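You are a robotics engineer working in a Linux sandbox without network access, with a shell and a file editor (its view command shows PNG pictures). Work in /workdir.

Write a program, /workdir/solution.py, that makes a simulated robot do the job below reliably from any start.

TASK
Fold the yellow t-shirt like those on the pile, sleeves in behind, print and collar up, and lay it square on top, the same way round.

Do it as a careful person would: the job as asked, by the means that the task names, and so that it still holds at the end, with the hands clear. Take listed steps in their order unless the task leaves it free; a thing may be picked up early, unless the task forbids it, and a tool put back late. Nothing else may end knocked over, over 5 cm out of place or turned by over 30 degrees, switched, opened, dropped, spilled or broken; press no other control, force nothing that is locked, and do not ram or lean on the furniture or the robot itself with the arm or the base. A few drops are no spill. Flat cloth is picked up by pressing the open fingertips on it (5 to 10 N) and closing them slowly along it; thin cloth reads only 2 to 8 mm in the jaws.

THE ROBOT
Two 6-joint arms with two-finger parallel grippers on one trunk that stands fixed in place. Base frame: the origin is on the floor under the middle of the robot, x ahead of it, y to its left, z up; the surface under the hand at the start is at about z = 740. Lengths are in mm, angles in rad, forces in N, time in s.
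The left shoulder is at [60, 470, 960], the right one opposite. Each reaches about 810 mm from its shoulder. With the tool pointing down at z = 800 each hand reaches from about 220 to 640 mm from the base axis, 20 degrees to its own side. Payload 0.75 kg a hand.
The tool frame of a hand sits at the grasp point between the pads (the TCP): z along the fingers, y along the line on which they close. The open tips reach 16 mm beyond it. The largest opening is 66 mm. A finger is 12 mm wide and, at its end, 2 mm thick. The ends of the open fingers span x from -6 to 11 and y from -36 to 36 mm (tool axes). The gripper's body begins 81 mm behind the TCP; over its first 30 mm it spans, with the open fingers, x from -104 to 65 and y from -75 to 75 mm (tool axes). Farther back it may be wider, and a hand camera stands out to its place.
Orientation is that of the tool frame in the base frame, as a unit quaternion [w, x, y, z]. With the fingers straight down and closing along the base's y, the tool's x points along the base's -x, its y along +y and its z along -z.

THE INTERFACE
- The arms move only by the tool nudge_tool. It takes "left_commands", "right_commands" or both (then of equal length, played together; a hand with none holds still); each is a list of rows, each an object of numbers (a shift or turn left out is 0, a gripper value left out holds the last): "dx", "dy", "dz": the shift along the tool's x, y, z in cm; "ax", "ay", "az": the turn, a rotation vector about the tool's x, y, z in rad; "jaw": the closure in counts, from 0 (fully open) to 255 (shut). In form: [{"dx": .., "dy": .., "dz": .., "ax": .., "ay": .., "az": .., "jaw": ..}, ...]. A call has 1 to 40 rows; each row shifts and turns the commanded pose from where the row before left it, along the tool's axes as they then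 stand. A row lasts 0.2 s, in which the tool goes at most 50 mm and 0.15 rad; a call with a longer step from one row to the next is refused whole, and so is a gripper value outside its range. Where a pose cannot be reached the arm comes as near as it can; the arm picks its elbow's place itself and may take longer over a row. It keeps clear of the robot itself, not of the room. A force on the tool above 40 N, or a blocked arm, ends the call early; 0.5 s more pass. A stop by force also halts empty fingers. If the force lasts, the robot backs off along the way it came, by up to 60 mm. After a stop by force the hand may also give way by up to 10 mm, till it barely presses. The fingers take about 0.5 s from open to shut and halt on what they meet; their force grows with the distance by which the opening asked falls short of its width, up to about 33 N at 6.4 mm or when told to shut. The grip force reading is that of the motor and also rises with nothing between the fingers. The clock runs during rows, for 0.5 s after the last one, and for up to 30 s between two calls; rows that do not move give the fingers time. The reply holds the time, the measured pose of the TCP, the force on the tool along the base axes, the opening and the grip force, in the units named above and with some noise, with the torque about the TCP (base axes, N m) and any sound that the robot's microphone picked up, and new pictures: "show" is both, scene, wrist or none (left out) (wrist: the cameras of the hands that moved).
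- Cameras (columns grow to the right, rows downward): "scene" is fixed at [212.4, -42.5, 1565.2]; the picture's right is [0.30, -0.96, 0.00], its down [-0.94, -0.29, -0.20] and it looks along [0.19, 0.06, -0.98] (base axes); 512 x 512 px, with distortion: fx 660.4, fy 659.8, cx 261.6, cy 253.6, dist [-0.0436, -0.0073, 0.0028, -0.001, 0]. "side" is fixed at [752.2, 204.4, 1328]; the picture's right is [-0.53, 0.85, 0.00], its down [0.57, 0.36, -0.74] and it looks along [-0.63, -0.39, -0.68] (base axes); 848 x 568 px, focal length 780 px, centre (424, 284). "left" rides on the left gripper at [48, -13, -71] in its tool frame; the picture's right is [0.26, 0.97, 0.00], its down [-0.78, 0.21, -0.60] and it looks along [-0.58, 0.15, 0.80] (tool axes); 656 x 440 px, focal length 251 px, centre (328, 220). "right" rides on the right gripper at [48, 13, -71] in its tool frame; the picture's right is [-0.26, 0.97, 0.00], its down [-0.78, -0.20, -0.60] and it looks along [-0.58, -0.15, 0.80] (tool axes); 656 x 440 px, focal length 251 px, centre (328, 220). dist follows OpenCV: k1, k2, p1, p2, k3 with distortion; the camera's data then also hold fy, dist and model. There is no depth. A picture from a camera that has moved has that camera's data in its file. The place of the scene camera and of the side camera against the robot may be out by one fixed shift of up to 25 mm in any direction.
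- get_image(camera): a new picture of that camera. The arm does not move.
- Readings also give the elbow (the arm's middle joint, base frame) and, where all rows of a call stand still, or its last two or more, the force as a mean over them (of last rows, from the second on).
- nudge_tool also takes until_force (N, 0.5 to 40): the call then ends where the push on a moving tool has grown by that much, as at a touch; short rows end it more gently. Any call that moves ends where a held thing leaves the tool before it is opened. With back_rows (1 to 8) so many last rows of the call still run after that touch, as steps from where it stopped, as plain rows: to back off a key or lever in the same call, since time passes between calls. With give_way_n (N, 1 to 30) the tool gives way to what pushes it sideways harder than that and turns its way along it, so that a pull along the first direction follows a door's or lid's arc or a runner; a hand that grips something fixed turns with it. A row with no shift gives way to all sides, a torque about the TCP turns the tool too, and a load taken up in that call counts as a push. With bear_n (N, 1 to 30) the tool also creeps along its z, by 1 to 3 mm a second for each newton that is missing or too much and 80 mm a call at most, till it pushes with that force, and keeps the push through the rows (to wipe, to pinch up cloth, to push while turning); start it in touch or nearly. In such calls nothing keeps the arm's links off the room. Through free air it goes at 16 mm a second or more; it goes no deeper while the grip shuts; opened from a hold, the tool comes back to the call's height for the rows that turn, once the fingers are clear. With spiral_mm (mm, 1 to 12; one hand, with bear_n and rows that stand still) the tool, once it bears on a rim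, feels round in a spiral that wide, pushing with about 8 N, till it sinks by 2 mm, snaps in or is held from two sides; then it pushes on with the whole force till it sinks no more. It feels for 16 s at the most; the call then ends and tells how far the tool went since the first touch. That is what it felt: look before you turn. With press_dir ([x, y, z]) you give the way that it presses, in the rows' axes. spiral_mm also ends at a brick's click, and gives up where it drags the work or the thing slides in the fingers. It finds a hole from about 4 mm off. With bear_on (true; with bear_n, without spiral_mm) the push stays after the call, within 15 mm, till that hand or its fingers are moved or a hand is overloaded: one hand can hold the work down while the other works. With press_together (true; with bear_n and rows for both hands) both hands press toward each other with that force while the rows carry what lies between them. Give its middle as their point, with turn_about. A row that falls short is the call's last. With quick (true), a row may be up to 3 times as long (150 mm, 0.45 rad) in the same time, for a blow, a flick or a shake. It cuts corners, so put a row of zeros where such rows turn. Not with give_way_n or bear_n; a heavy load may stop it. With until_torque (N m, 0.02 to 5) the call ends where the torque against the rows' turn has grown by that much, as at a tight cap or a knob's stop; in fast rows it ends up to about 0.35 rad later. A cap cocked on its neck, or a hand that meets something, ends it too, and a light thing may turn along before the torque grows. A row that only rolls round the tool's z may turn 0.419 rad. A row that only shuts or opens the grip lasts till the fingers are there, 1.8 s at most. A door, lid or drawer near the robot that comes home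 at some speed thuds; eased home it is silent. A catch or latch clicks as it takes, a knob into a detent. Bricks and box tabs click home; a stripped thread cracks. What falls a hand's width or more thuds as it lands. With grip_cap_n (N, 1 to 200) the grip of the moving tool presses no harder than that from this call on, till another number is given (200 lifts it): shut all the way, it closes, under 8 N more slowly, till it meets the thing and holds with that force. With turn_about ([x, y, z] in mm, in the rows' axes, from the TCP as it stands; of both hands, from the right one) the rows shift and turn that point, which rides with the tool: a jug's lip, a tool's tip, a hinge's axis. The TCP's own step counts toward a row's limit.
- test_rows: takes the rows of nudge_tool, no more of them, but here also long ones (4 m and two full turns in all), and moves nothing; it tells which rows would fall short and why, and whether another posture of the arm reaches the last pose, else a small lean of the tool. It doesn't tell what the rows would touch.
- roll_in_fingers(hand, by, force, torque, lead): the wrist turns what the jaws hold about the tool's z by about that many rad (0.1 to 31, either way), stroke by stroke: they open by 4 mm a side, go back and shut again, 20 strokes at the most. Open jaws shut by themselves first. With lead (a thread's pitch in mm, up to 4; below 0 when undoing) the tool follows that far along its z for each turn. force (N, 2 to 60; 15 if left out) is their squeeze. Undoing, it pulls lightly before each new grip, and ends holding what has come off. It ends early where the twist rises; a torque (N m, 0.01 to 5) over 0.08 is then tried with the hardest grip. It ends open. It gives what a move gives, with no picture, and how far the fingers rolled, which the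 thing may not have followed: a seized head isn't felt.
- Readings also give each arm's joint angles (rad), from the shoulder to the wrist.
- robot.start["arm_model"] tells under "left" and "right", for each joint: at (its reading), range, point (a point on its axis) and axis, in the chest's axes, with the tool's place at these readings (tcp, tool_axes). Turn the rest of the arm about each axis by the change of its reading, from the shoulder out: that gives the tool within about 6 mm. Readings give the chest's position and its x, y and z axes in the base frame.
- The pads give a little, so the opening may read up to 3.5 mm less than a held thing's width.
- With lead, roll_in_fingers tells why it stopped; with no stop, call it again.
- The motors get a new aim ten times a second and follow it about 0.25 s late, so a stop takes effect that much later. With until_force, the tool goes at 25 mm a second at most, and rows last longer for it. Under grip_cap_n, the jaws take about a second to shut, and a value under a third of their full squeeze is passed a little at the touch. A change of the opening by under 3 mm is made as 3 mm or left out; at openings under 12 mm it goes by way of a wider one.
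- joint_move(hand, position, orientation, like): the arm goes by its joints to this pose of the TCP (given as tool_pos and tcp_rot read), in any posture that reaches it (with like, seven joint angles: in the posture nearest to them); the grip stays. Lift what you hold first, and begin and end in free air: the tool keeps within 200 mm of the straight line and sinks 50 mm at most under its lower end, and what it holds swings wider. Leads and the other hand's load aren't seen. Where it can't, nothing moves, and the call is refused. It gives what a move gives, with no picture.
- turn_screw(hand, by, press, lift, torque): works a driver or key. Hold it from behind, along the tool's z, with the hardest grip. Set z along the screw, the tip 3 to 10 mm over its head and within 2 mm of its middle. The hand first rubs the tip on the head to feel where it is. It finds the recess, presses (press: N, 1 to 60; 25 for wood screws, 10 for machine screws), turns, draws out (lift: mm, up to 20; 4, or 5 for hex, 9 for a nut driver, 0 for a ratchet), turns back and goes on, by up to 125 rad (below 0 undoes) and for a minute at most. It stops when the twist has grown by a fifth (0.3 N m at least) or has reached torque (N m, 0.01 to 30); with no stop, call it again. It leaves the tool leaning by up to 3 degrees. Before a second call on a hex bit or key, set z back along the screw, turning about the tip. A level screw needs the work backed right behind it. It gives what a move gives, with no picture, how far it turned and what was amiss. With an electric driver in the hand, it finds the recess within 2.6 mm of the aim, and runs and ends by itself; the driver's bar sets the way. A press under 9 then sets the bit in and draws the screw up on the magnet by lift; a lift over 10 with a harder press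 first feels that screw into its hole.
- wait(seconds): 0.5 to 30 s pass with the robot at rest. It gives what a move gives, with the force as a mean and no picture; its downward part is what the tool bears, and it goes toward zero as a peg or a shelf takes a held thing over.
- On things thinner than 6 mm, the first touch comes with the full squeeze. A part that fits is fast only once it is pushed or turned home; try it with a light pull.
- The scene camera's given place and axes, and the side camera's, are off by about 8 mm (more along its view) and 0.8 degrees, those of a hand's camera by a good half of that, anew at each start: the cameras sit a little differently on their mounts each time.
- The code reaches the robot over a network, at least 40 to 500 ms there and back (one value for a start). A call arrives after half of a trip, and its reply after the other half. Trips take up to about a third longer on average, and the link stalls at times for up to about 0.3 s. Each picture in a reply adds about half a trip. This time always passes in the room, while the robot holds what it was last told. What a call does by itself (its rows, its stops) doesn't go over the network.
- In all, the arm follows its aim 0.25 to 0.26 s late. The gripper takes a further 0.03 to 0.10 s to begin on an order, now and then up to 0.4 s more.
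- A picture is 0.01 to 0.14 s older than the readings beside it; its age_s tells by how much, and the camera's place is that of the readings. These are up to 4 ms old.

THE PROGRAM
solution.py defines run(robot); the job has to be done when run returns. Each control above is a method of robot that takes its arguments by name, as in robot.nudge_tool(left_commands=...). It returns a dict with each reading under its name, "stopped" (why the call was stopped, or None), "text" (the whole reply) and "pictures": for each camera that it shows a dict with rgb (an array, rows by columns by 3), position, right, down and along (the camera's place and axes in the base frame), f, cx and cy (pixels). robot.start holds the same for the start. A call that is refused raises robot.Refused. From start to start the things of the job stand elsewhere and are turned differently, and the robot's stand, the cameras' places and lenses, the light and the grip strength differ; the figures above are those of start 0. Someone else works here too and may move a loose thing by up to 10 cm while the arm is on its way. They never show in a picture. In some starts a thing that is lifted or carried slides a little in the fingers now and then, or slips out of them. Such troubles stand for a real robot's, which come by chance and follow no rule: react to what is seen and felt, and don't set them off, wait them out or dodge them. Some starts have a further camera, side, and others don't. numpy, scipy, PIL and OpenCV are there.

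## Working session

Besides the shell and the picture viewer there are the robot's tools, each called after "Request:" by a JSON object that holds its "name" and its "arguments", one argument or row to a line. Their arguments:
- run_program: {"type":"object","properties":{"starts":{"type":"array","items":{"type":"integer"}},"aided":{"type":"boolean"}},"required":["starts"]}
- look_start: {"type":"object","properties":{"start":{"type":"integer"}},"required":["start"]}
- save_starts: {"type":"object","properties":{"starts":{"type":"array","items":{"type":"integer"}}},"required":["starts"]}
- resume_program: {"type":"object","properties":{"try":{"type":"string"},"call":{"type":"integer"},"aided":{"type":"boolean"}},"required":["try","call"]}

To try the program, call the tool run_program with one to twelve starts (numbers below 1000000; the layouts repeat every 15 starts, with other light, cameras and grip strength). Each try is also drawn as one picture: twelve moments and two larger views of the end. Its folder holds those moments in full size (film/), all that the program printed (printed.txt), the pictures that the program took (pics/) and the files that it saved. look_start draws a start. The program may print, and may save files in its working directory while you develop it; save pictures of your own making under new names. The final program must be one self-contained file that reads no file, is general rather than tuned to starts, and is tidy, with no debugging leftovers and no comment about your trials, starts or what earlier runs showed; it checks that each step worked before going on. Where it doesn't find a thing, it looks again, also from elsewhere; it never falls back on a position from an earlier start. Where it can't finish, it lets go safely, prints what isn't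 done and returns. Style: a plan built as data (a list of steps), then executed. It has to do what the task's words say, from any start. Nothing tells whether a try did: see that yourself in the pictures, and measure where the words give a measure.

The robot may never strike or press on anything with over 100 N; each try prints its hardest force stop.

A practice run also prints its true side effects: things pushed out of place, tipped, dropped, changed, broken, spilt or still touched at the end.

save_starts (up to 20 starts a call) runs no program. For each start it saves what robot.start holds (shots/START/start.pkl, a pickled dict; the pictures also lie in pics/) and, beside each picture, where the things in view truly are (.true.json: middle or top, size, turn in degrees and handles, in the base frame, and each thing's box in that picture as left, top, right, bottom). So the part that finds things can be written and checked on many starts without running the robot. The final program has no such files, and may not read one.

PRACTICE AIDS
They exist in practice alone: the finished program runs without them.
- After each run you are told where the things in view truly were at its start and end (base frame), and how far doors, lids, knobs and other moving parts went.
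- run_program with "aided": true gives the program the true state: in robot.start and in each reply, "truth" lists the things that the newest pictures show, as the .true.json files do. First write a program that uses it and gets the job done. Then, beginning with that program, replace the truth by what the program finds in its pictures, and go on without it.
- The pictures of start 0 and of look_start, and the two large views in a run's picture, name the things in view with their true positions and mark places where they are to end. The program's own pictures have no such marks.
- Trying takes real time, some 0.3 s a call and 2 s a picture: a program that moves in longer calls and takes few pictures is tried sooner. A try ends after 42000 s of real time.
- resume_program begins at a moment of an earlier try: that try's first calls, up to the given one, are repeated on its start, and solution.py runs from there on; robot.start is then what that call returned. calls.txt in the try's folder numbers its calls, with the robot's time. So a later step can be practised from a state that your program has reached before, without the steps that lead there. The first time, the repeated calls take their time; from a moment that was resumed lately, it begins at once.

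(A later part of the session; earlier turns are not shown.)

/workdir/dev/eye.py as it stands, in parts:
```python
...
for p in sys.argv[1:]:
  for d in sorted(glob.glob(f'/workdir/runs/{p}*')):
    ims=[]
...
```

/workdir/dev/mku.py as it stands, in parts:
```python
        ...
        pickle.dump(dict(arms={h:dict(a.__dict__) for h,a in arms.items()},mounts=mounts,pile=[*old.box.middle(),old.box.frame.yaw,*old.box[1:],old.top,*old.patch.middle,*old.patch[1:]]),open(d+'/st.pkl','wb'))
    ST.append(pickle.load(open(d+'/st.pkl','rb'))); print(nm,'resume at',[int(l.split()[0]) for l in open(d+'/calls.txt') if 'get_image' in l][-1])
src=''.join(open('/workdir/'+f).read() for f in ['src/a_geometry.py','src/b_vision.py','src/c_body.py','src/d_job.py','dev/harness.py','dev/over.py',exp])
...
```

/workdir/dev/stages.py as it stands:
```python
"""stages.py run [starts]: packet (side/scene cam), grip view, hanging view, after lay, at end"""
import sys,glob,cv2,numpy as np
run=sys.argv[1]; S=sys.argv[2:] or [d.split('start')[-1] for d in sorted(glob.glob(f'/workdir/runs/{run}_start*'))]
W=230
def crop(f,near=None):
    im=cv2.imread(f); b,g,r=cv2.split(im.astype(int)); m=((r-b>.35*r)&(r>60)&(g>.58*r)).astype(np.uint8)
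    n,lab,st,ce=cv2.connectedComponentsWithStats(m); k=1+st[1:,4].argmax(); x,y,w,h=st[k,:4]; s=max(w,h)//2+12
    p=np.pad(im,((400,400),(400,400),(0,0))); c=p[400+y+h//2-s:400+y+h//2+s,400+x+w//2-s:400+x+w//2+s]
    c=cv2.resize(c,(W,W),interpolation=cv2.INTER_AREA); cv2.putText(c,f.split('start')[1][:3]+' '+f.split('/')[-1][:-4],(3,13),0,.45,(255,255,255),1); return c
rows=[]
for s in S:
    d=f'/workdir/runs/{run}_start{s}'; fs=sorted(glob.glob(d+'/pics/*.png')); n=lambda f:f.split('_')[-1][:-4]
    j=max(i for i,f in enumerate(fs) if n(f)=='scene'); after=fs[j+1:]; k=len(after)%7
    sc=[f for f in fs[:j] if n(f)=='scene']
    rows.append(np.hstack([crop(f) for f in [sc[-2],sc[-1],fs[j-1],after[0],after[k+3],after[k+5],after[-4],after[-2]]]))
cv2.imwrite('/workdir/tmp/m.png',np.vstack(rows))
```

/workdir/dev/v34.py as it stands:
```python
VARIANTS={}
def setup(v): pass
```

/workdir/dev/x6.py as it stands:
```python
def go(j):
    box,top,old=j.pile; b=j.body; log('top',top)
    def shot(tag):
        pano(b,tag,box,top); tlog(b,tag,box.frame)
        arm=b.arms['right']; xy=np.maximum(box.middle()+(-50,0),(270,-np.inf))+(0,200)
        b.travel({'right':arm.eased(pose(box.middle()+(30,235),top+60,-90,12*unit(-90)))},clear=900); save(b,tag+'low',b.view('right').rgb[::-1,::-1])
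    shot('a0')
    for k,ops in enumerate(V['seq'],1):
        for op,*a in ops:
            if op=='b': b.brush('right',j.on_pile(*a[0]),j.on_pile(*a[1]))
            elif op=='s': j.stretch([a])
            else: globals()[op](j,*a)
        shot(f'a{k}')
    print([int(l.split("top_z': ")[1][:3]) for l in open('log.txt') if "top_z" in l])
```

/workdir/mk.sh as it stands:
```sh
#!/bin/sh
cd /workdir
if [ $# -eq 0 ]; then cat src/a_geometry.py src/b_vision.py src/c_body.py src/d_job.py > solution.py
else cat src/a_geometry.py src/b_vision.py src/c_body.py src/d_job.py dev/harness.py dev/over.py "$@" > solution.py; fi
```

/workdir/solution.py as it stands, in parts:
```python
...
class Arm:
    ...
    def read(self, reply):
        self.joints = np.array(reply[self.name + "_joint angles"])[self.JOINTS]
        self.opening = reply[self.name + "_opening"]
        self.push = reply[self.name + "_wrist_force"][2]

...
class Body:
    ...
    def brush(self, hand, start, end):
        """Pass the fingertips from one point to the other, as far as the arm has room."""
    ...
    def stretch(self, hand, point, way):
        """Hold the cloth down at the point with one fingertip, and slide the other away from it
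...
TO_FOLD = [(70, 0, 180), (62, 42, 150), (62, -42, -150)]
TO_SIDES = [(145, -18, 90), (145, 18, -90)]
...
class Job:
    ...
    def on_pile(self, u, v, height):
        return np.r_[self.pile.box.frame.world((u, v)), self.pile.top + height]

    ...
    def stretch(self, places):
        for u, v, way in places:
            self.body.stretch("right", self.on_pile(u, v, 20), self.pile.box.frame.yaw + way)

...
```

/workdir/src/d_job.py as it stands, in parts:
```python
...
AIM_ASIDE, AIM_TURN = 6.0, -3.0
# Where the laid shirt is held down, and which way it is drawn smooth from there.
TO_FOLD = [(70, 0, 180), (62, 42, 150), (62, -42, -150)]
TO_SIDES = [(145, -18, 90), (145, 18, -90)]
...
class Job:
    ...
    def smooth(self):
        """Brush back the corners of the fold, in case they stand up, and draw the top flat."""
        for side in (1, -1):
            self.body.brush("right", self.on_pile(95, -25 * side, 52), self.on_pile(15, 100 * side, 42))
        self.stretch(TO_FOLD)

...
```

Request:
{"name": "resume_program", "arguments": {
  "try": "runs/048_start541",
  "call": 360,
  "aided": true
}}

```text
start 541: the program ran to its end; ended at 625 s after 64 calls; force stops 0; side effects: none; picture: runs/049_start541/film.png
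truly, at the start (base frame, mm): yellow t-shirt middle [427.0, -38.0, 742.0], its own corners (two of the hem, then the upper outer ends) [[200.0, -210.0, 742.0], [192.0, 123.0, 742.0], [536.0, 217.0, 743.0], [548.0, -288.0, 743.0]], the middle of its top edge [630.0, -33.0, 742.0], 100% lying open; folded yellow t-shirt middle [373.0, -454.0, 792.0], turned -113.0 degrees; folded yellow t-shirt middle [380.0, -459.0, 771.0], turned -112.0 degrees; folded yellow t-shirt middle [376.0, -449.0, 750.0], turned -114.0 degrees
truly, at the end (base frame, mm): yellow t-shirt middle [375.0, -444.0, 816.0], its own corners (two of the hem, then the upper outer ends) [[478.0, -460.0, 809.0], [419.0, -523.0, 804.0], [410.0, -437.0, 817.0], [376.0, -499.0, 819.0]], the middle of its top edge [477.0, -485.0, 804.0], 27% lying open; folded yellow t-shirt middle [373.0, -454.0, 792.0], turned -113.0 degrees; folded yellow t-shirt middle [380.0, -459.0, 771.0], turned -112.0 degrees; folded yellow t-shirt middle [376.0, -449.0, 750.0], turned -114.0 degrees
[861, 847, 847, 851]
```

Request:
{"name": "resume_program", "arguments": {
  "try": "runs/048_start551",
  "call": 323,
  "aided": true
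}}

```text
start 551: the program ran to its end; ended at 558 s after 64 calls; force stops 0; side effects: none; picture: runs/050_start551/film.png
truly, at the start (base frame, mm): yellow t-shirt middle [459.0, 93.0, 742.0], its own corners (two of the hem, then the upper outer ends) [[229.0, -75.0, 742.0], [227.0, 258.0, 742.0], [572.0, 346.0, 743.0], [576.0, -159.0, 743.0]], the middle of its top edge [662.0, 94.0, 742.0], 100% lying open; folded yellow t-shirt middle [421.0, -396.0, 792.0], turned -105.0 degrees; folded yellow t-shirt middle [430.0, -405.0, 771.0], turned -103.0 degrees; folded yellow t-shirt middle [425.0, -396.0, 750.0], turned -106.0 degrees
truly, at the end (base frame, mm): yellow t-shirt middle [414.0, -383.0, 816.0], its own corners (two of the hem, then the upper outer ends) [[539.0, -374.0, 805.0], [465.0, -475.0, 808.0], [462.0, -362.0, 821.0], [422.0, -435.0, 822.0]], the middle of its top edge [516.0, -409.0, 804.0], 28% lying open; folded yellow t-shirt middle [421.0, -396.0, 792.0], turned -105.0 degrees; folded yellow t-shirt middle [430.0, -405.0, 771.0], turned -103.0 degrees; folded yellow t-shirt middle [425.0, -396.0, 750.0], turned -106.0 degrees
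[853, 848, 843, 843]
```

```bash
cd /workdir && cat > dev/rep.py <<'EOF'
"""rep.py dirs: pano + low view after each group"""
import sys,glob,cv2,numpy as np
rows=[]; W=260
for p in sys.argv[1:]:
  for d in sorted(glob.glob(f'/workdir/runs/{p}*')):
    A=[cv2.resize(cv2.imread(f)[30:-30,30:-30],(W,W),interpolation=cv2.INTER_AREA) for f in sorted(glob.glob(d+'/s*_a?.jpg'))]
    B=[]
    for f in sorted(glob.glob(d+'/s*_a?low.jpg')):
        im=cv2.imread(f); b,g,r=cv2.split(im.astype(int)); m=((r-b>.35*r)&(r>60)&(g>.58*r)).astype(np.uint8)
        n,lab,st,ce=cv2.connectedComponentsWithStats(m); k=1+st[1:,4].argmax(); x,y,w,h=st[k,:4]; s=w//2+8
        q=np.pad(im,((400,400),(400,400),(0,0))); B.append(cv2.resize(q[400+y+h//2-s*2//3:400+y+h//2+s*2//3,400+x+w//2-s:400+x+w//2+s],(W,W*2//3),interpolation=cv2.INTER_AREA))
    cv2.putText(A[0],d.split('/')[-1].replace('start',''),(3,13),0,.45,(255,255,255),1)
    rows.append(np.hstack(A))
    if B: rows.append(np.hstack(B))
w=max(r.shape[1] for r in rows)
cv2.imwrite('/workdir/tmp/m.png',np.vstack([np.pad(r,((0,0),(0,w-r.shape[1]),(0,0))) for r in rows]))
EOF
python3 dev/rep.py 049 050
```

```text
(no output)
```

View /workdir/tmp/m.png

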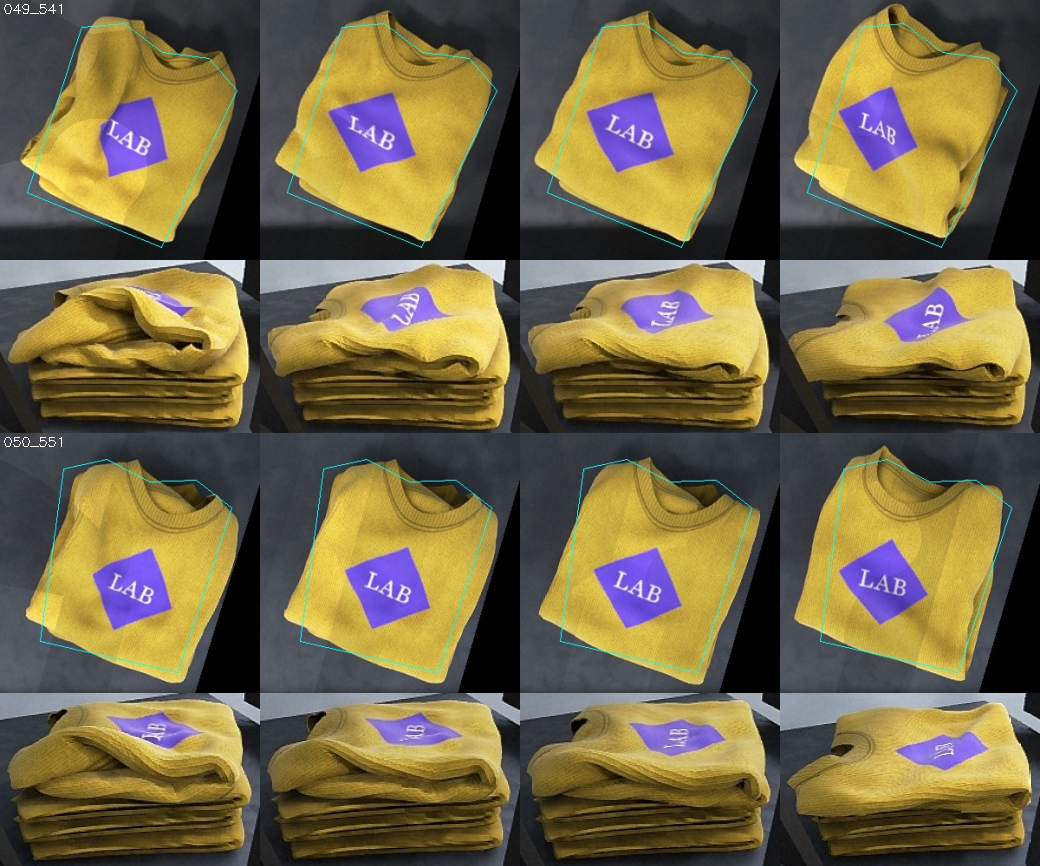

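```bash
cd /workdir && ls -l --time-style=full-iso solution.py dev/x6.py runs/049_start541/log.txt runs/050_start551/log.txt tmp/o48.png dev/stages.py | cut -c30-; grep -o "w=[0-9]*" runs/049_start541/log.txt | sed -n '1p;$p'
python3 - <<'EOF'
s=open('dev/mku.py').read()
s=s.replace("""print(nm,'resume at',[int(l.split()[0]) for l in open(d+'/calls.txt') if 'get_image' in l][-1])""",
"""C=[l for l in open(d+'/calls.txt') if 'get_image' in l]; fs=sorted(glob.glob(d+'/pics/*.png')); na=len(fs)-1-max(i for i,f in enumerate(fs) if f.endswith('scene.png')); print(nm,'resume at',C[-1].split()[0],'after lay',C[-(na//7-1)*7-1].split()[0])""")
open('dev/mku.py','w').write(s)
EOF
cat >> dev/x6.py <<'EOF'
def both(j,a,c):
    for s in V.get('order',(1,-1)): j.body.brush('right',j.on_pile(a[0],a[1]*s,a[2]),j.on_pile(c[0],c[1]*s,c[2]))
def fold(j): j.stretch(TO_FOLD)
def sides(j): j.stretch(TO_SIDES)
EOF
python3 dev/mku.py '048_start541 048_start551 048_start549 048_start548 048_start540' dev/x6.py "dict(seq=[[('both',(95,-25,52),(15,100,42))],[('both',(130,0,46),(130,115,38))],[('both',(105,0,37),(105,115,29))],[('fold',)]])"
```

```text
188 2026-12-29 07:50:38.743031150 +0000 dev/stages.py
711 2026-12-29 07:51:35.897640991 +0000 dev/x6.py
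267 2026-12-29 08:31:48.875032875 +0000 runs/049_start541/log.txt
287 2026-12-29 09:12:01.191066347 +0000 runs/050_start551/log.txt
888 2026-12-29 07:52:00.586640459 +0000 solution.py
829 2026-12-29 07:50:20.454806720 +0000 tmp/o48.png
w=2887
w=3101
048_start541 resume at 360 after lay 312
048_start551 resume at 323 after lay 275
048_start549 resume at 377 after lay 277
048_start548 resume at 365 after lay 317
048_start540 resume at 327 after lay 279
```

```bash
cd /workdir && python3 dev/mku.py '048_start541 048_start551 045_start537 043_start492' dev/x6.py "dict(seq=[[('both',(130,0,46),(130,115,38))],[('both',(105,0,37),(105,115,29))],[('fold',)]])" ; ls -d runs/*start492
```

```text
048_start541 resume at 360 after lay 312
048_start551 resume at 323 after lay 275
045_start537 resume at 330 after lay 282
runs/044_start492
runs/047_start492
Traceback (most recent call last):
  File "/workdir/dev/mku.py", line 9, in <module>
    before,after,ag=rebuild(d); views,pv,arms,mounts,c=rebuild(d,True)
                    ~~~~~~~^^^
  File "<string>", line 21, in rebuild
IndexError: list index out of range
```

Request:
{"name": "resume_program", "arguments": {
  "try": "runs/048_start541",
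  "call": 360,
  "aided": true
}}

```text
start 541: the program ran to its end; ended at 712 s after 116 calls; force stops 0; side effects: none; picture: runs/051_start541/film.png
truly, at the start (base frame, mm): yellow t-shirt middle [427.0, -38.0, 742.0], its own corners (two of the hem, then the upper outer ends) [[200.0, -210.0, 742.0], [192.0, 123.0, 742.0], [536.0, 217.0, 743.0], [548.0, -288.0, 743.0]], the middle of its top edge [630.0, -33.0, 742.0], 100% lying open; folded yellow t-shirt middle [373.0, -454.0, 792.0], turned -113.0 degrees; folded yellow t-shirt middle [380.0, -459.0, 771.0], turned -112.0 degrees; folded yellow t-shirt middle [376.0, -449.0, 750.0], turned -114.0 degrees
truly, at the end (base frame, mm): yellow t-shirt middle [371.0, -451.0, 816.0], its own corners (two of the hem, then the upper outer ends) [[477.0, -461.0, 809.0], [419.0, -523.0, 804.0], [409.0, -439.0, 816.0], [376.0, -500.0, 820.0]], the middle of its top edge [470.0, -500.0, 804.0], 27% lying open; folded yellow t-shirt middle [373.0, -454.0, 792.0], turned -113.0 degrees; folded yellow t-shirt middle [380.0, -459.0, 771.0], turned -112.0 degrees; folded yellow t-shirt middle [376.0, -449.0, 750.0], turned -114.0 degrees
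[861, 861, 849, 840, 841]
```

Request:
{"name": "resume_program", "arguments": {
  "try": "runs/048_start551",
  "call": 323,
  "aided": true
}}

```text
start 551: the program ran to its end; ended at 643 s after 116 calls; force stops 0; side effects: none; picture: runs/052_start551/film.png
truly, at the start (base frame, mm): yellow t-shirt middle [459.0, 93.0, 742.0], its own corners (two of the hem, then the upper outer ends) [[229.0, -75.0, 742.0], [227.0, 258.0, 742.0], [572.0, 346.0, 743.0], [576.0, -159.0, 743.0]], the middle of its top edge [662.0, 94.0, 742.0], 100% lying open; folded yellow t-shirt middle [421.0, -396.0, 792.0], turned -105.0 degrees; folded yellow t-shirt middle [430.0, -405.0, 771.0], turned -103.0 degrees; folded yellow t-shirt middle [425.0, -396.0, 750.0], turned -106.0 degrees
truly, at the end (base frame, mm): yellow t-shirt middle [407.0, -392.0, 815.0], its own corners (two of the hem, then the upper outer ends) [[530.0, -386.0, 805.0], [459.0, -480.0, 805.0], [456.0, -373.0, 823.0], [412.0, -444.0, 820.0]], the middle of its top edge [503.0, -433.0, 807.0], 28% lying open; folded yellow t-shirt middle [421.0, -396.0, 792.0], turned -105.0 degrees; folded yellow t-shirt middle [430.0, -405.0, 771.0], turned -103.0 degrees; folded yellow t-shirt middle [425.0, -396.0, 750.0], turned -106.0 degrees
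[853, 853, 845, 842, 838]
```

```bash
cd /workdir; python3 dev/rep.py 051 052; grep -h "^top" runs/05[12]*/log.txt
```

```text
top 798
top 795
```

View /workdir/tmp/m.png

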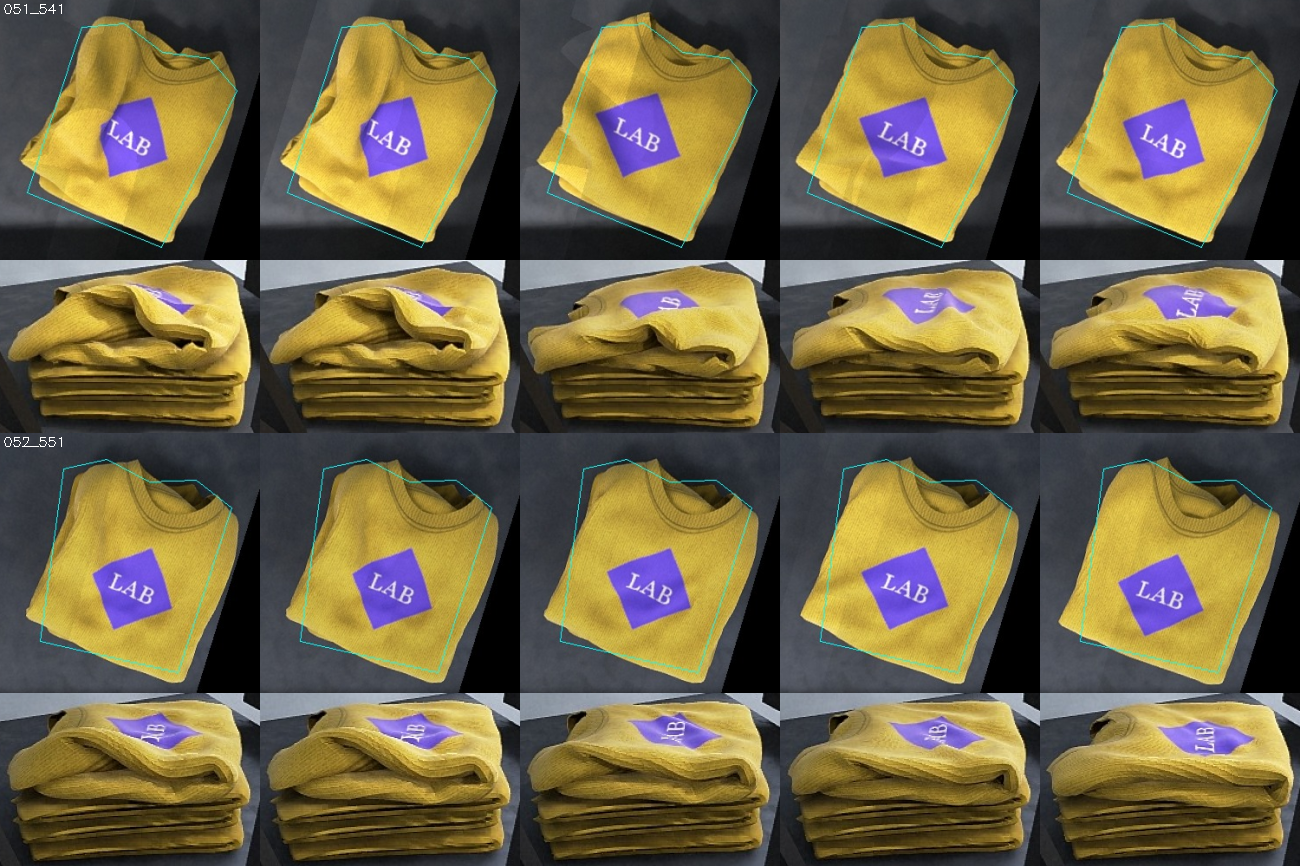

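```bash
cd /workdir && cp -r src src_v5 && python3 - <<'EOF'
s=open('src/d_job.py').read()
s=s.replace('''# Where the laid shirt is held down, and which way it is drawn smooth from there.
''','''# How the laid shirt is brushed to either side, from and to (u, v, height above the pile): over the
# corners of its fold, then twice over its sides.
BRUSHES = [((95, -25, 52), (15, 100, 42)), ((130, 0, 46), (130, 115, 38)), ((105, 0, 37), (105, 115, 29))]
# Where it is held down, and which way it is drawn smooth from there.
''')
s=s.replace('''        """Brush back the corners of the fold, in case they stand up, and draw the top flat."""
        for side in (1, -1):
            self.body.brush("right", self.on_pile(95, -25 * side, 52), self.on_pile(15, 100 * side, 42))
''','''        """Brush down whatever stands up of the corners and sides, and draw the top flat."""
        for ends in BRUSHES:
            for side in (1, -1):
                self.body.brush("right", *(self.on_pile(u, side * v, height) for u, v, height in ends))
''')
open('src/d_job.py','w').write(s)
EOF
diff src_v5/d_job.py src/d_job.py; grep -h "^pile " runs/04[0-2]*/log.txt runs/039*/log.txt | sed 's/Patch.*//' | awk '{print $NF}' | sort | uniq -c | tr '\n' ';'; ./mk.sh dev/v34.py; python3 -c "import ast;ast.parse(open('solution.py').read())"
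```

```text
15c15,18
< # Where the laid shirt is held down, and which way it is drawn smooth from there.
---
> # How the laid shirt is brushed to either side, from and to (u, v, height above the pile): over the
> # corners of its fold, then twice over its sides.
> BRUSHES = [((95, -25, 52), (15, 100, 42)), ((130, 0, 46), (130, 115, 38)), ((105, 0, 37), (105, 115, 29))]
> # Where it is held down, and which way it is drawn smooth from there.
377,379c380,383
<         """Brush back the corners of the fold, in case they stand up, and draw the top flat."""
<         for side in (1, -1):
<             self.body.brush("right", self.on_pile(95, -25 * side, 52), self.on_pile(15, 100 * side, 42))
---
>         """Brush down whatever stands up of the corners and sides, and draw the top flat."""
>         for ends in BRUSHES:
>             for side in (1, -1):
>                 self.body.brush("right", *(self.on_pile(u, side * v, height) for u, v, height in ends))
     78 795;     18 798;
```

Request:
{"name": "run_program", "arguments": {
  "starts": [549,541,551,548,540,537,492,530,535,544,547,553],
  "aided": true
}}

```text
start 549: the program ran to its end; ended at 736 s after 403 calls; force stops 0; side effects: none; picture: runs/053_start549/film.png
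truly, at the start (base frame, mm): yellow t-shirt middle [429.0, 23.0, 742.0], its own corners (two of the hem, then the upper outer ends) [[181.0, -117.0, 742.0], [217.0, 214.0, 742.0], [569.0, 261.0, 742.0], [515.0, -240.0, 743.0]], the middle of its top edge [631.0, 1.0, 742.0], 100% lying open; folded yellow t-shirt middle [339.0, -400.0, 792.0], turned -69.0 degrees; folded yellow t-shirt middle [350.0, -401.0, 771.0], turned -68.0 degrees; folded yellow t-shirt middle [342.0, -396.0, 750.0], turned -70.0 degrees
truly, at the end (base frame, mm): yellow t-shirt middle [321.0, -391.0, 815.0], its own corners (two of the hem, then the upper outer ends) [[406.0, -309.0, 807.0], [451.0, -414.0, 816.0], [337.0, -360.0, 827.0], [359.0, -433.0, 811.0]], the middle of its top edge [419.0, -340.0, 804.0], 28% lying open; folded yellow t-shirt middle [339.0, -400.0, 792.0], turned -69.0 degrees; folded yellow t-shirt middle [350.0, -401.0, 771.0], turned -68.0 degrees; folded yellow t-shirt middle [342.0, -396.0, 750.0], turned -70.0 degrees
Gave up: the step's check keeps failing. Not done: leave it neat, with no crease in the print.

start 541: the program ran to its end; ended at 557 s after 380 calls; force stops 0; side effects: none; picture: runs/053_start541/film.png
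truly, at the start (base frame, mm): yellow t-shirt middle [427.0, -38.0, 742.0], its own corners (two of the hem, then the upper outer ends) [[200.0, -210.0, 742.0], [192.0, 123.0, 742.0], [536.0, 217.0, 743.0], [548.0, -288.0, 743.0]], the middle of its top edge [630.0, -33.0, 742.0], 100% lying open; folded yellow t-shirt middle [373.0, -454.0, 792.0], turned -113.0 degrees; folded yellow t-shirt middle [380.0, -459.0, 771.0], turned -112.0 degrees; folded yellow t-shirt middle [376.0, -449.0, 750.0], turned -114.0 degrees
truly, at the end (base frame, mm): yellow t-shirt middle [355.0, -471.0, 816.0], its own corners (two of the hem, then the upper outer ends) [[465.0, -475.0, 808.0], [392.0, -542.0, 807.0], [391.0, -451.0, 816.0], [358.0, -529.0, 824.0]], the middle of its top edge [459.0, -538.0, 804.0], 27% lying open; folded yellow t-shirt middle [373.0, -454.0, 792.0], turned -113.0 degrees; folded yellow t-shirt middle [380.0, -459.0, 771.0], turned -112.0 degrees; folded yellow t-shirt middle [376.0, -449.0, 750.0], turned -114.0 degrees

start 551: the program ran to its end; ended at 526 s after 380 calls; force stops 0; side effects: none; picture: runs/053_start551/film.png
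truly, at the start (base frame, mm): yellow t-shirt middle [459.0, 93.0, 742.0], its own corners (two of the hem, then the upper outer ends) [[229.0, -75.0, 742.0], [227.0, 258.0, 742.0], [572.0, 346.0, 743.0], [576.0, -159.0, 743.0]], the middle of its top edge [662.0, 94.0, 742.0], 100% lying open; folded yellow t-shirt middle [421.0, -396.0, 792.0], turned -105.0 degrees; folded yellow t-shirt middle [430.0, -405.0, 771.0], turned -103.0 degrees; folded yellow t-shirt middle [425.0, -396.0, 750.0], turned -106.0 degrees
truly, at the end (base frame, mm): yellow t-shirt middle [424.0, -383.0, 817.0], its own corners (two of the hem, then the upper outer ends) [[526.0, -385.0, 808.0], [488.0, -451.0, 804.0], [457.0, -338.0, 820.0], [433.0, -431.0, 814.0]], the middle of its top edge [528.0, -404.0, 807.0], 25% lying open; folded yellow t-shirt middle [421.0, -396.0, 792.0], turned -105.0 degrees; folded yellow t-shirt middle [430.0, -405.0, 771.0], turned -103.0 degrees; folded yellow t-shirt middle [425.0, -396.0, 750.0], turned -106.0 degrees

start 548: the program ran to its end; ended at 812 s after 462 calls; force stops 0; side effects: none; picture: runs/053_start548/film.png
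truly, at the start (base frame, mm): yellow t-shirt middle [439.0, 106.0, 742.0], its own corners (two of the hem, then the upper outer ends) [[205.0, -57.0, 742.0], [211.0, 276.0, 742.0], [559.0, 356.0, 743.0], [549.0, -149.0, 743.0]], the middle of its top edge [642.0, 102.0, 742.0], 100% lying open; folded yellow t-shirt middle [465.0, -332.0, 792.0], turned -69.0 degrees; folded yellow t-shirt middle [476.0, -333.0, 771.0], turned -68.0 degrees; folded yellow t-shirt middle [469.0, -328.0, 750.0], turned -70.0 degrees
truly, at the end (base frame, mm): yellow t-shirt middle [447.0, -348.0, 813.0], its own corners (two of the hem, then the upper outer ends) [[505.0, -246.0, 807.0], [567.0, -398.0, 796.0], [455.0, -297.0, 813.0], [481.0, -367.0, 809.0]], the middle of its top edge [548.0, -301.0, 804.0], 30% lying open; folded yellow t-shirt middle [465.0, -333.0, 792.0], turned -69.0 degrees; folded yellow t-shirt middle [476.0, -333.0, 771.0], turned -68.0 degrees; folded yellow t-shirt middle [469.0, -328.0, 750.0], turned -70.0 degrees
Gave up: the step's check keeps failing. Not done: leave it neat, with no crease in the print.

start 540: the program ran to its end; ended at 653 s after 417 calls; force stops 0; side effects: none; picture: runs/053_start540/film.png
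truly, at the start (base frame, mm): yellow t-shirt middle [450.0, 47.0, 742.0], its own corners (two of the hem, then the upper outer ends) [[217.0, -118.0, 742.0], [220.0, 215.0, 742.0], [567.0, 298.0, 743.0], [563.0, -207.0, 743.0]], the middle of its top edge [653.0, 45.0, 742.0], 100% lying open; folded yellow t-shirt middle [393.0, -441.0, 792.0], turned -79.0 degrees; folded yellow t-shirt middle [405.0, -435.0, 771.0], turned -78.0 degrees; folded yellow t-shirt middle [398.0, -431.0, 750.0], turned -81.0 degrees
truly, at the end (base frame, mm): yellow t-shirt middle [384.0, -444.0, 815.0], its own corners (two of the hem, then the upper outer ends) [[484.0, -379.0, 812.0], [492.0, -459.0, 814.0], [395.0, -411.0, 825.0], [410.0, -490.0, 820.0]], the middle of its top edge [492.0, -432.0, 806.0], 27% lying open; folded yellow t-shirt middle [393.0, -441.0, 792.0], turned -79.0 degrees; folded yellow t-shirt middle [405.0, -435.0, 771.0], turned -78.0 degrees; folded yellow t-shirt middle [398.0, -431.0, 750.0], turned -81.0 degrees
!! ['follow', 'follow', 'move'] stopped in row 1 (right hand): the held thing left the tool; the commanded pose is now the
Broke off the step 'fold the far side and sleeve in': the cloth slipped out of the fingers.

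start 537: the program ran to its end; ended at 572 s after 387 calls; force stops 0; side effects: none; picture: runs/053_start537/film.png
truly, at the start (base frame, mm): yellow t-shirt middle [437.0, 91.0, 742.0], its own corners (two of the hem, then the upper outer ends) [[192.0, -55.0, 742.0], [222.0, 277.0, 742.0], [574.0, 331.0, 743.0], [525.0, -169.0, 742.0]], the middle of its top edge [639.0, 72.0, 742.0], 100% lying open; folded yellow t-shirt middle [352.0, -350.0, 792.0], turned -84.0 degrees; folded yellow t-shirt middle [365.0, -345.0, 771.0], turned -83.0 degrees; folded yellow t-shirt middle [358.0, -342.0, 750.0], turned -86.0 degrees
truly, at the end (base frame, mm): yellow t-shirt middle [342.0, -351.0, 815.0], its own corners (two of the hem, then the upper outer ends) [[422.0, -307.0, 807.0], [445.0, -408.0, 808.0], [375.0, -314.0, 834.0], [372.0, -389.0, 810.0]], the middle of its top edge [454.0, -328.0, 804.0], 28% lying open; folded yellow t-shirt middle [352.0, -350.0, 792.0], turned -84.0 degrees; folded yellow t-shirt middle [365.0, -345.0, 771.0], turned -83.0 degrees; folded yellow t-shirt middle [358.0, -342.0, 750.0], turned -86.0 degrees

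start 492: the program ran to its end; ended at 607 s after 384 calls; force stops 0; side effects: none; picture: runs/053_start492/film.png
truly, at the start (base frame, mm): yellow t-shirt middle [437.0, 91.0, 742.0], its own corners (two of the hem, then the upper outer ends) [[192.0, -55.0, 742.0], [222.0, 277.0, 742.0], [574.0, 331.0, 743.0], [525.0, -169.0, 742.0]], the middle of its top edge [639.0, 72.0, 742.0], 100% lying open; folded yellow t-shirt middle [352.0, -350.0, 792.0], turned -84.0 degrees; folded yellow t-shirt middle [365.0, -345.0, 771.0], turned -83.0 degrees; folded yellow t-shirt middle [358.0, -342.0, 750.0], turned -86.0 degrees
truly, at the end (base frame, mm): yellow t-shirt middle [339.0, -346.0, 815.0], its own corners (two of the hem, then the upper outer ends) [[426.0, -294.0, 804.0], [431.0, -355.0, 813.0], [368.0, -300.0, 828.0], [374.0, -381.0, 814.0]], the middle of its top edge [454.0, -324.0, 814.0], 29% lying open; folded yellow t-shirt middle [352.0, -350.0, 792.0], turned -84.0 degrees; folded yellow t-shirt middle [365.0, -345.0, 771.0], turned -83.0 degrees; folded yellow t-shirt middle [358.0, -342.0, 750.0], turned -86.0 degrees

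start 530: the program ran to its end; ended at 581 s after 381 calls; force stops 0; side effects: none; picture: runs/053_start530/film.png
truly, at the start (base frame, mm): yellow t-shirt middle [414.0, -38.0, 742.0], its own corners (two of the hem, then the upper outer ends) [[180.0, -201.0, 742.0], [185.0, 132.0, 742.0], [533.0, 212.0, 743.0], [525.0, -292.0, 743.0]], the middle of its top edge [617.0, -41.0, 742.0], 100% lying open; folded yellow t-shirt middle [323.0, -475.0, 792.0], turned -89.0 degrees; folded yellow t-shirt middle [336.0, -475.0, 771.0], turned -88.0 degrees; folded yellow t-shirt middle [328.0, -472.0, 750.0], turned -90.0 degrees
truly, at the end (base frame, mm): yellow t-shirt middle [313.0, -470.0, 815.0], its own corners (two of the hem, then the upper outer ends) [[412.0, -400.0, 805.0], [399.0, -531.0, 804.0], [324.0, -429.0, 818.0], [334.0, -518.0, 811.0]], the middle of its top edge [425.0, -464.0, 804.0], 28% lying open; folded yellow t-shirt middle [323.0, -475.0, 792.0], turned -89.0 degrees; folded yellow t-shirt middle [336.0, -475.0, 771.0], turned -88.0 degrees; folded yellow t-shirt middle [328.0, -472.0, 750.0], turned -90.0 degrees

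start 535: the program ran to its end; ended at 547 s after 387 calls; force stops 0; side effects: none; picture: runs/053_start535/film.png
truly, at the start (base frame, mm): yellow t-shirt middle [447.0, 139.0, 742.0], its own corners (two of the hem, then the upper outer ends) [[228.0, -43.0, 742.0], [204.0, 289.0, 742.0], [544.0, 399.0, 743.0], [580.0, -104.0, 743.0]], the middle of its top edge [649.0, 154.0, 742.0], 100% lying open; folded yellow t-shirt middle [399.0, -294.0, 792.0], turned -95.0 degrees; folded yellow t-shirt middle [409.0, -300.0, 771.0], turned -94.0 degrees; folded yellow t-shirt middle [403.0, -296.0, 750.0], turned -96.0 degrees
truly, at the end (base frame, mm): yellow t-shirt middle [393.0, -288.0, 816.0], its own corners (two of the hem, then the upper outer ends) [[504.0, -253.0, 811.0], [501.0, -330.0, 809.0], [423.0, -267.0, 834.0], [410.0, -330.0, 812.0]], the middle of its top edge [506.0, -285.0, 809.0], 27% lying open; folded yellow t-shirt middle [399.0, -294.0, 792.0], turned -95.0 degrees; folded yellow t-shirt middle [409.0, -300.0, 771.0], turned -94.0 degrees; folded yellow t-shirt middle [403.0, -296.0, 750.0], turned -96.0 degrees

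start 544: the program ran to its end; ended at 529 s after 376 calls; force stops 0; side effects: none; picture: runs/053_start544/film.png
truly, at the start (base frame, mm): yellow t-shirt middle [470.0, 106.0, 742.0], its own corners (two of the hem, then the upper outer ends) [[233.0, -53.0, 742.0], [244.0, 280.0, 742.0], [593.0, 354.0, 743.0], [576.0, -150.0, 743.0]], the middle of its top edge [673.0, 99.0, 742.0], 100% lying open; folded yellow t-shirt middle [351.0, -304.0, 792.0], turned -88.0 degrees; folded yellow t-shirt middle [364.0, -303.0, 771.0], turned -87.0 degrees; folded yellow t-shirt middle [357.0, -300.0, 750.0], turned -89.0 degrees
truly, at the end (base frame, mm): yellow t-shirt middle [343.0, -303.0, 815.0], its own corners (two of the hem, then the upper outer ends) [[439.0, -242.0, 811.0], [456.0, -333.0, 808.0], [364.0, -258.0, 824.0], [361.0, -354.0, 812.0]], the middle of its top edge [453.0, -286.0, 804.0], 28% lying open; folded yellow t-shirt middle [351.0, -304.0, 792.0], turned -88.0 degrees; folded yellow t-shirt middle [364.0, -303.0, 771.0], turned -87.0 degrees; folded yellow t-shirt middle [357.0, -300.0, 750.0], turned -89.0 degrees
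!! ['fold_side', 'grab', 'pinch'] stopped in row 3 (left hand): the held thing left the tool; the commanded pose is now the

start 547: the program ran to its end; ended at 537 s after 380 calls; force stops 0; side effects: none; picture: runs/053_start547/film.png
truly, at the start (base frame, mm): yellow t-shirt middle [436.0, 70.0, 742.0], its own corners (two of the hem, then the upper outer ends) [[205.0, -97.0, 742.0], [204.0, 236.0, 742.0], [550.0, 323.0, 743.0], [552.0, -182.0, 743.0]], the middle of its top edge [639.0, 70.0, 742.0], 100% lying open; folded yellow t-shirt middle [334.0, -373.0, 792.0], turned -111.0 degrees; folded yellow t-shirt middle [342.0, -379.0, 771.0], turned -110.0 degrees; folded yellow t-shirt middle [337.0, -370.0, 750.0], turned -113.0 degrees
truly, at the end (base frame, mm): yellow t-shirt middle [320.0, -359.0, 815.0], its own corners (two of the hem, then the upper outer ends) [[429.0, -366.0, 807.0], [384.0, -438.0, 820.0], [363.0, -322.0, 828.0], [322.0, -409.0, 813.0]], the middle of its top edge [422.0, -399.0, 804.0], 27% lying open; folded yellow t-shirt middle [334.0, -373.0, 792.0], turned -111.0 degrees; folded yellow t-shirt middle [342.0, -379.0, 771.0], turned -110.0 degrees; folded yellow t-shirt middle [337.0, -370.0, 750.0], turned -113.0 degrees

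start 553: the program ran to its end; ended at 536 s after 383 calls; force stops 0; side effects: none; picture: runs/053_start553/film.png
truly, at the start (base frame, mm): yellow t-shirt middle [431.0, 71.0, 742.0], its own corners (two of the hem, then the upper outer ends) [[184.0, -71.0, 742.0], [217.0, 260.0, 742.0], [571.0, 311.0, 743.0], [520.0, -191.0, 743.0]], the middle of its top edge [633.0, 51.0, 742.0], 100% lying open; folded yellow t-shirt middle [359.0, -326.0, 792.0], turned -75.0 degrees; folded yellow t-shirt middle [371.0, -323.0, 771.0], turned -74.0 degrees; folded yellow t-shirt middle [364.0, -318.0, 750.0], turned -77.0 degrees
truly, at the end (base frame, mm): yellow t-shirt middle [351.0, -332.0, 816.0], its own corners (two of the hem, then the upper outer ends) [[442.0, -258.0, 812.0], [445.0, -351.0, 808.0], [371.0, -292.0, 830.0], [388.0, -362.0, 821.0]], the middle of its top edge [458.0, -301.0, 804.0], 28% lying open; folded yellow t-shirt middle [359.0, -326.0, 792.0], turned -75.0 degrees; folded yellow t-shirt middle [371.0, -323.0, 771.0], turned -74.0 degrees; folded yellow t-shirt middle [364.0, -318.0, 750.0], turned -77.0 degrees
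```

```bash
cd /workdir; for d in runs/053_*; do echo ${d#*start} $(grep "TRUTH \(end\|mid\|neat\)" $d/log.txt | grep -o "top_z': [0-9]*" | cut -c9-) $(grep SHOWN $d/log.txt | cut -d' ' -f3) $(grep "pile_in" $d/log.txt | awk '{print $NF}' | tr -d ')'); done; python3 dev/sheet.py 053 half,end,mid 12 160
```

```text
492 847 838 0.96 0.98 0.98 795 795 834 828
530 857 836 0.92 0.97 0.97 795 795 825 825
535 845 840 1.0 0.96 0.96 795 795 828 828
537 846 838 0.93 0.99 0.99 795 795 828 825
540 840 835 0.96 0.96 0.96 795 795 828 825
541 844 838 0.99 0.93 0.93 798 798 837 837
544 847 834 0.98 1.03 1.03 795 795 825 822
547 850 836 0.98 1.0 1.0 798 798 828 825
548 855 845 845 845 0.62 0.82 0.79 0.73 795 795 831 825 822 822
549 846 842 842 842 0.94 0.87 0.87 0.87 795 795 825 831
551 860 839 0.97 1.01 1.01 795 795 831 828
553 846 837 0.99 1.02 1.02 795 795 828 825
```

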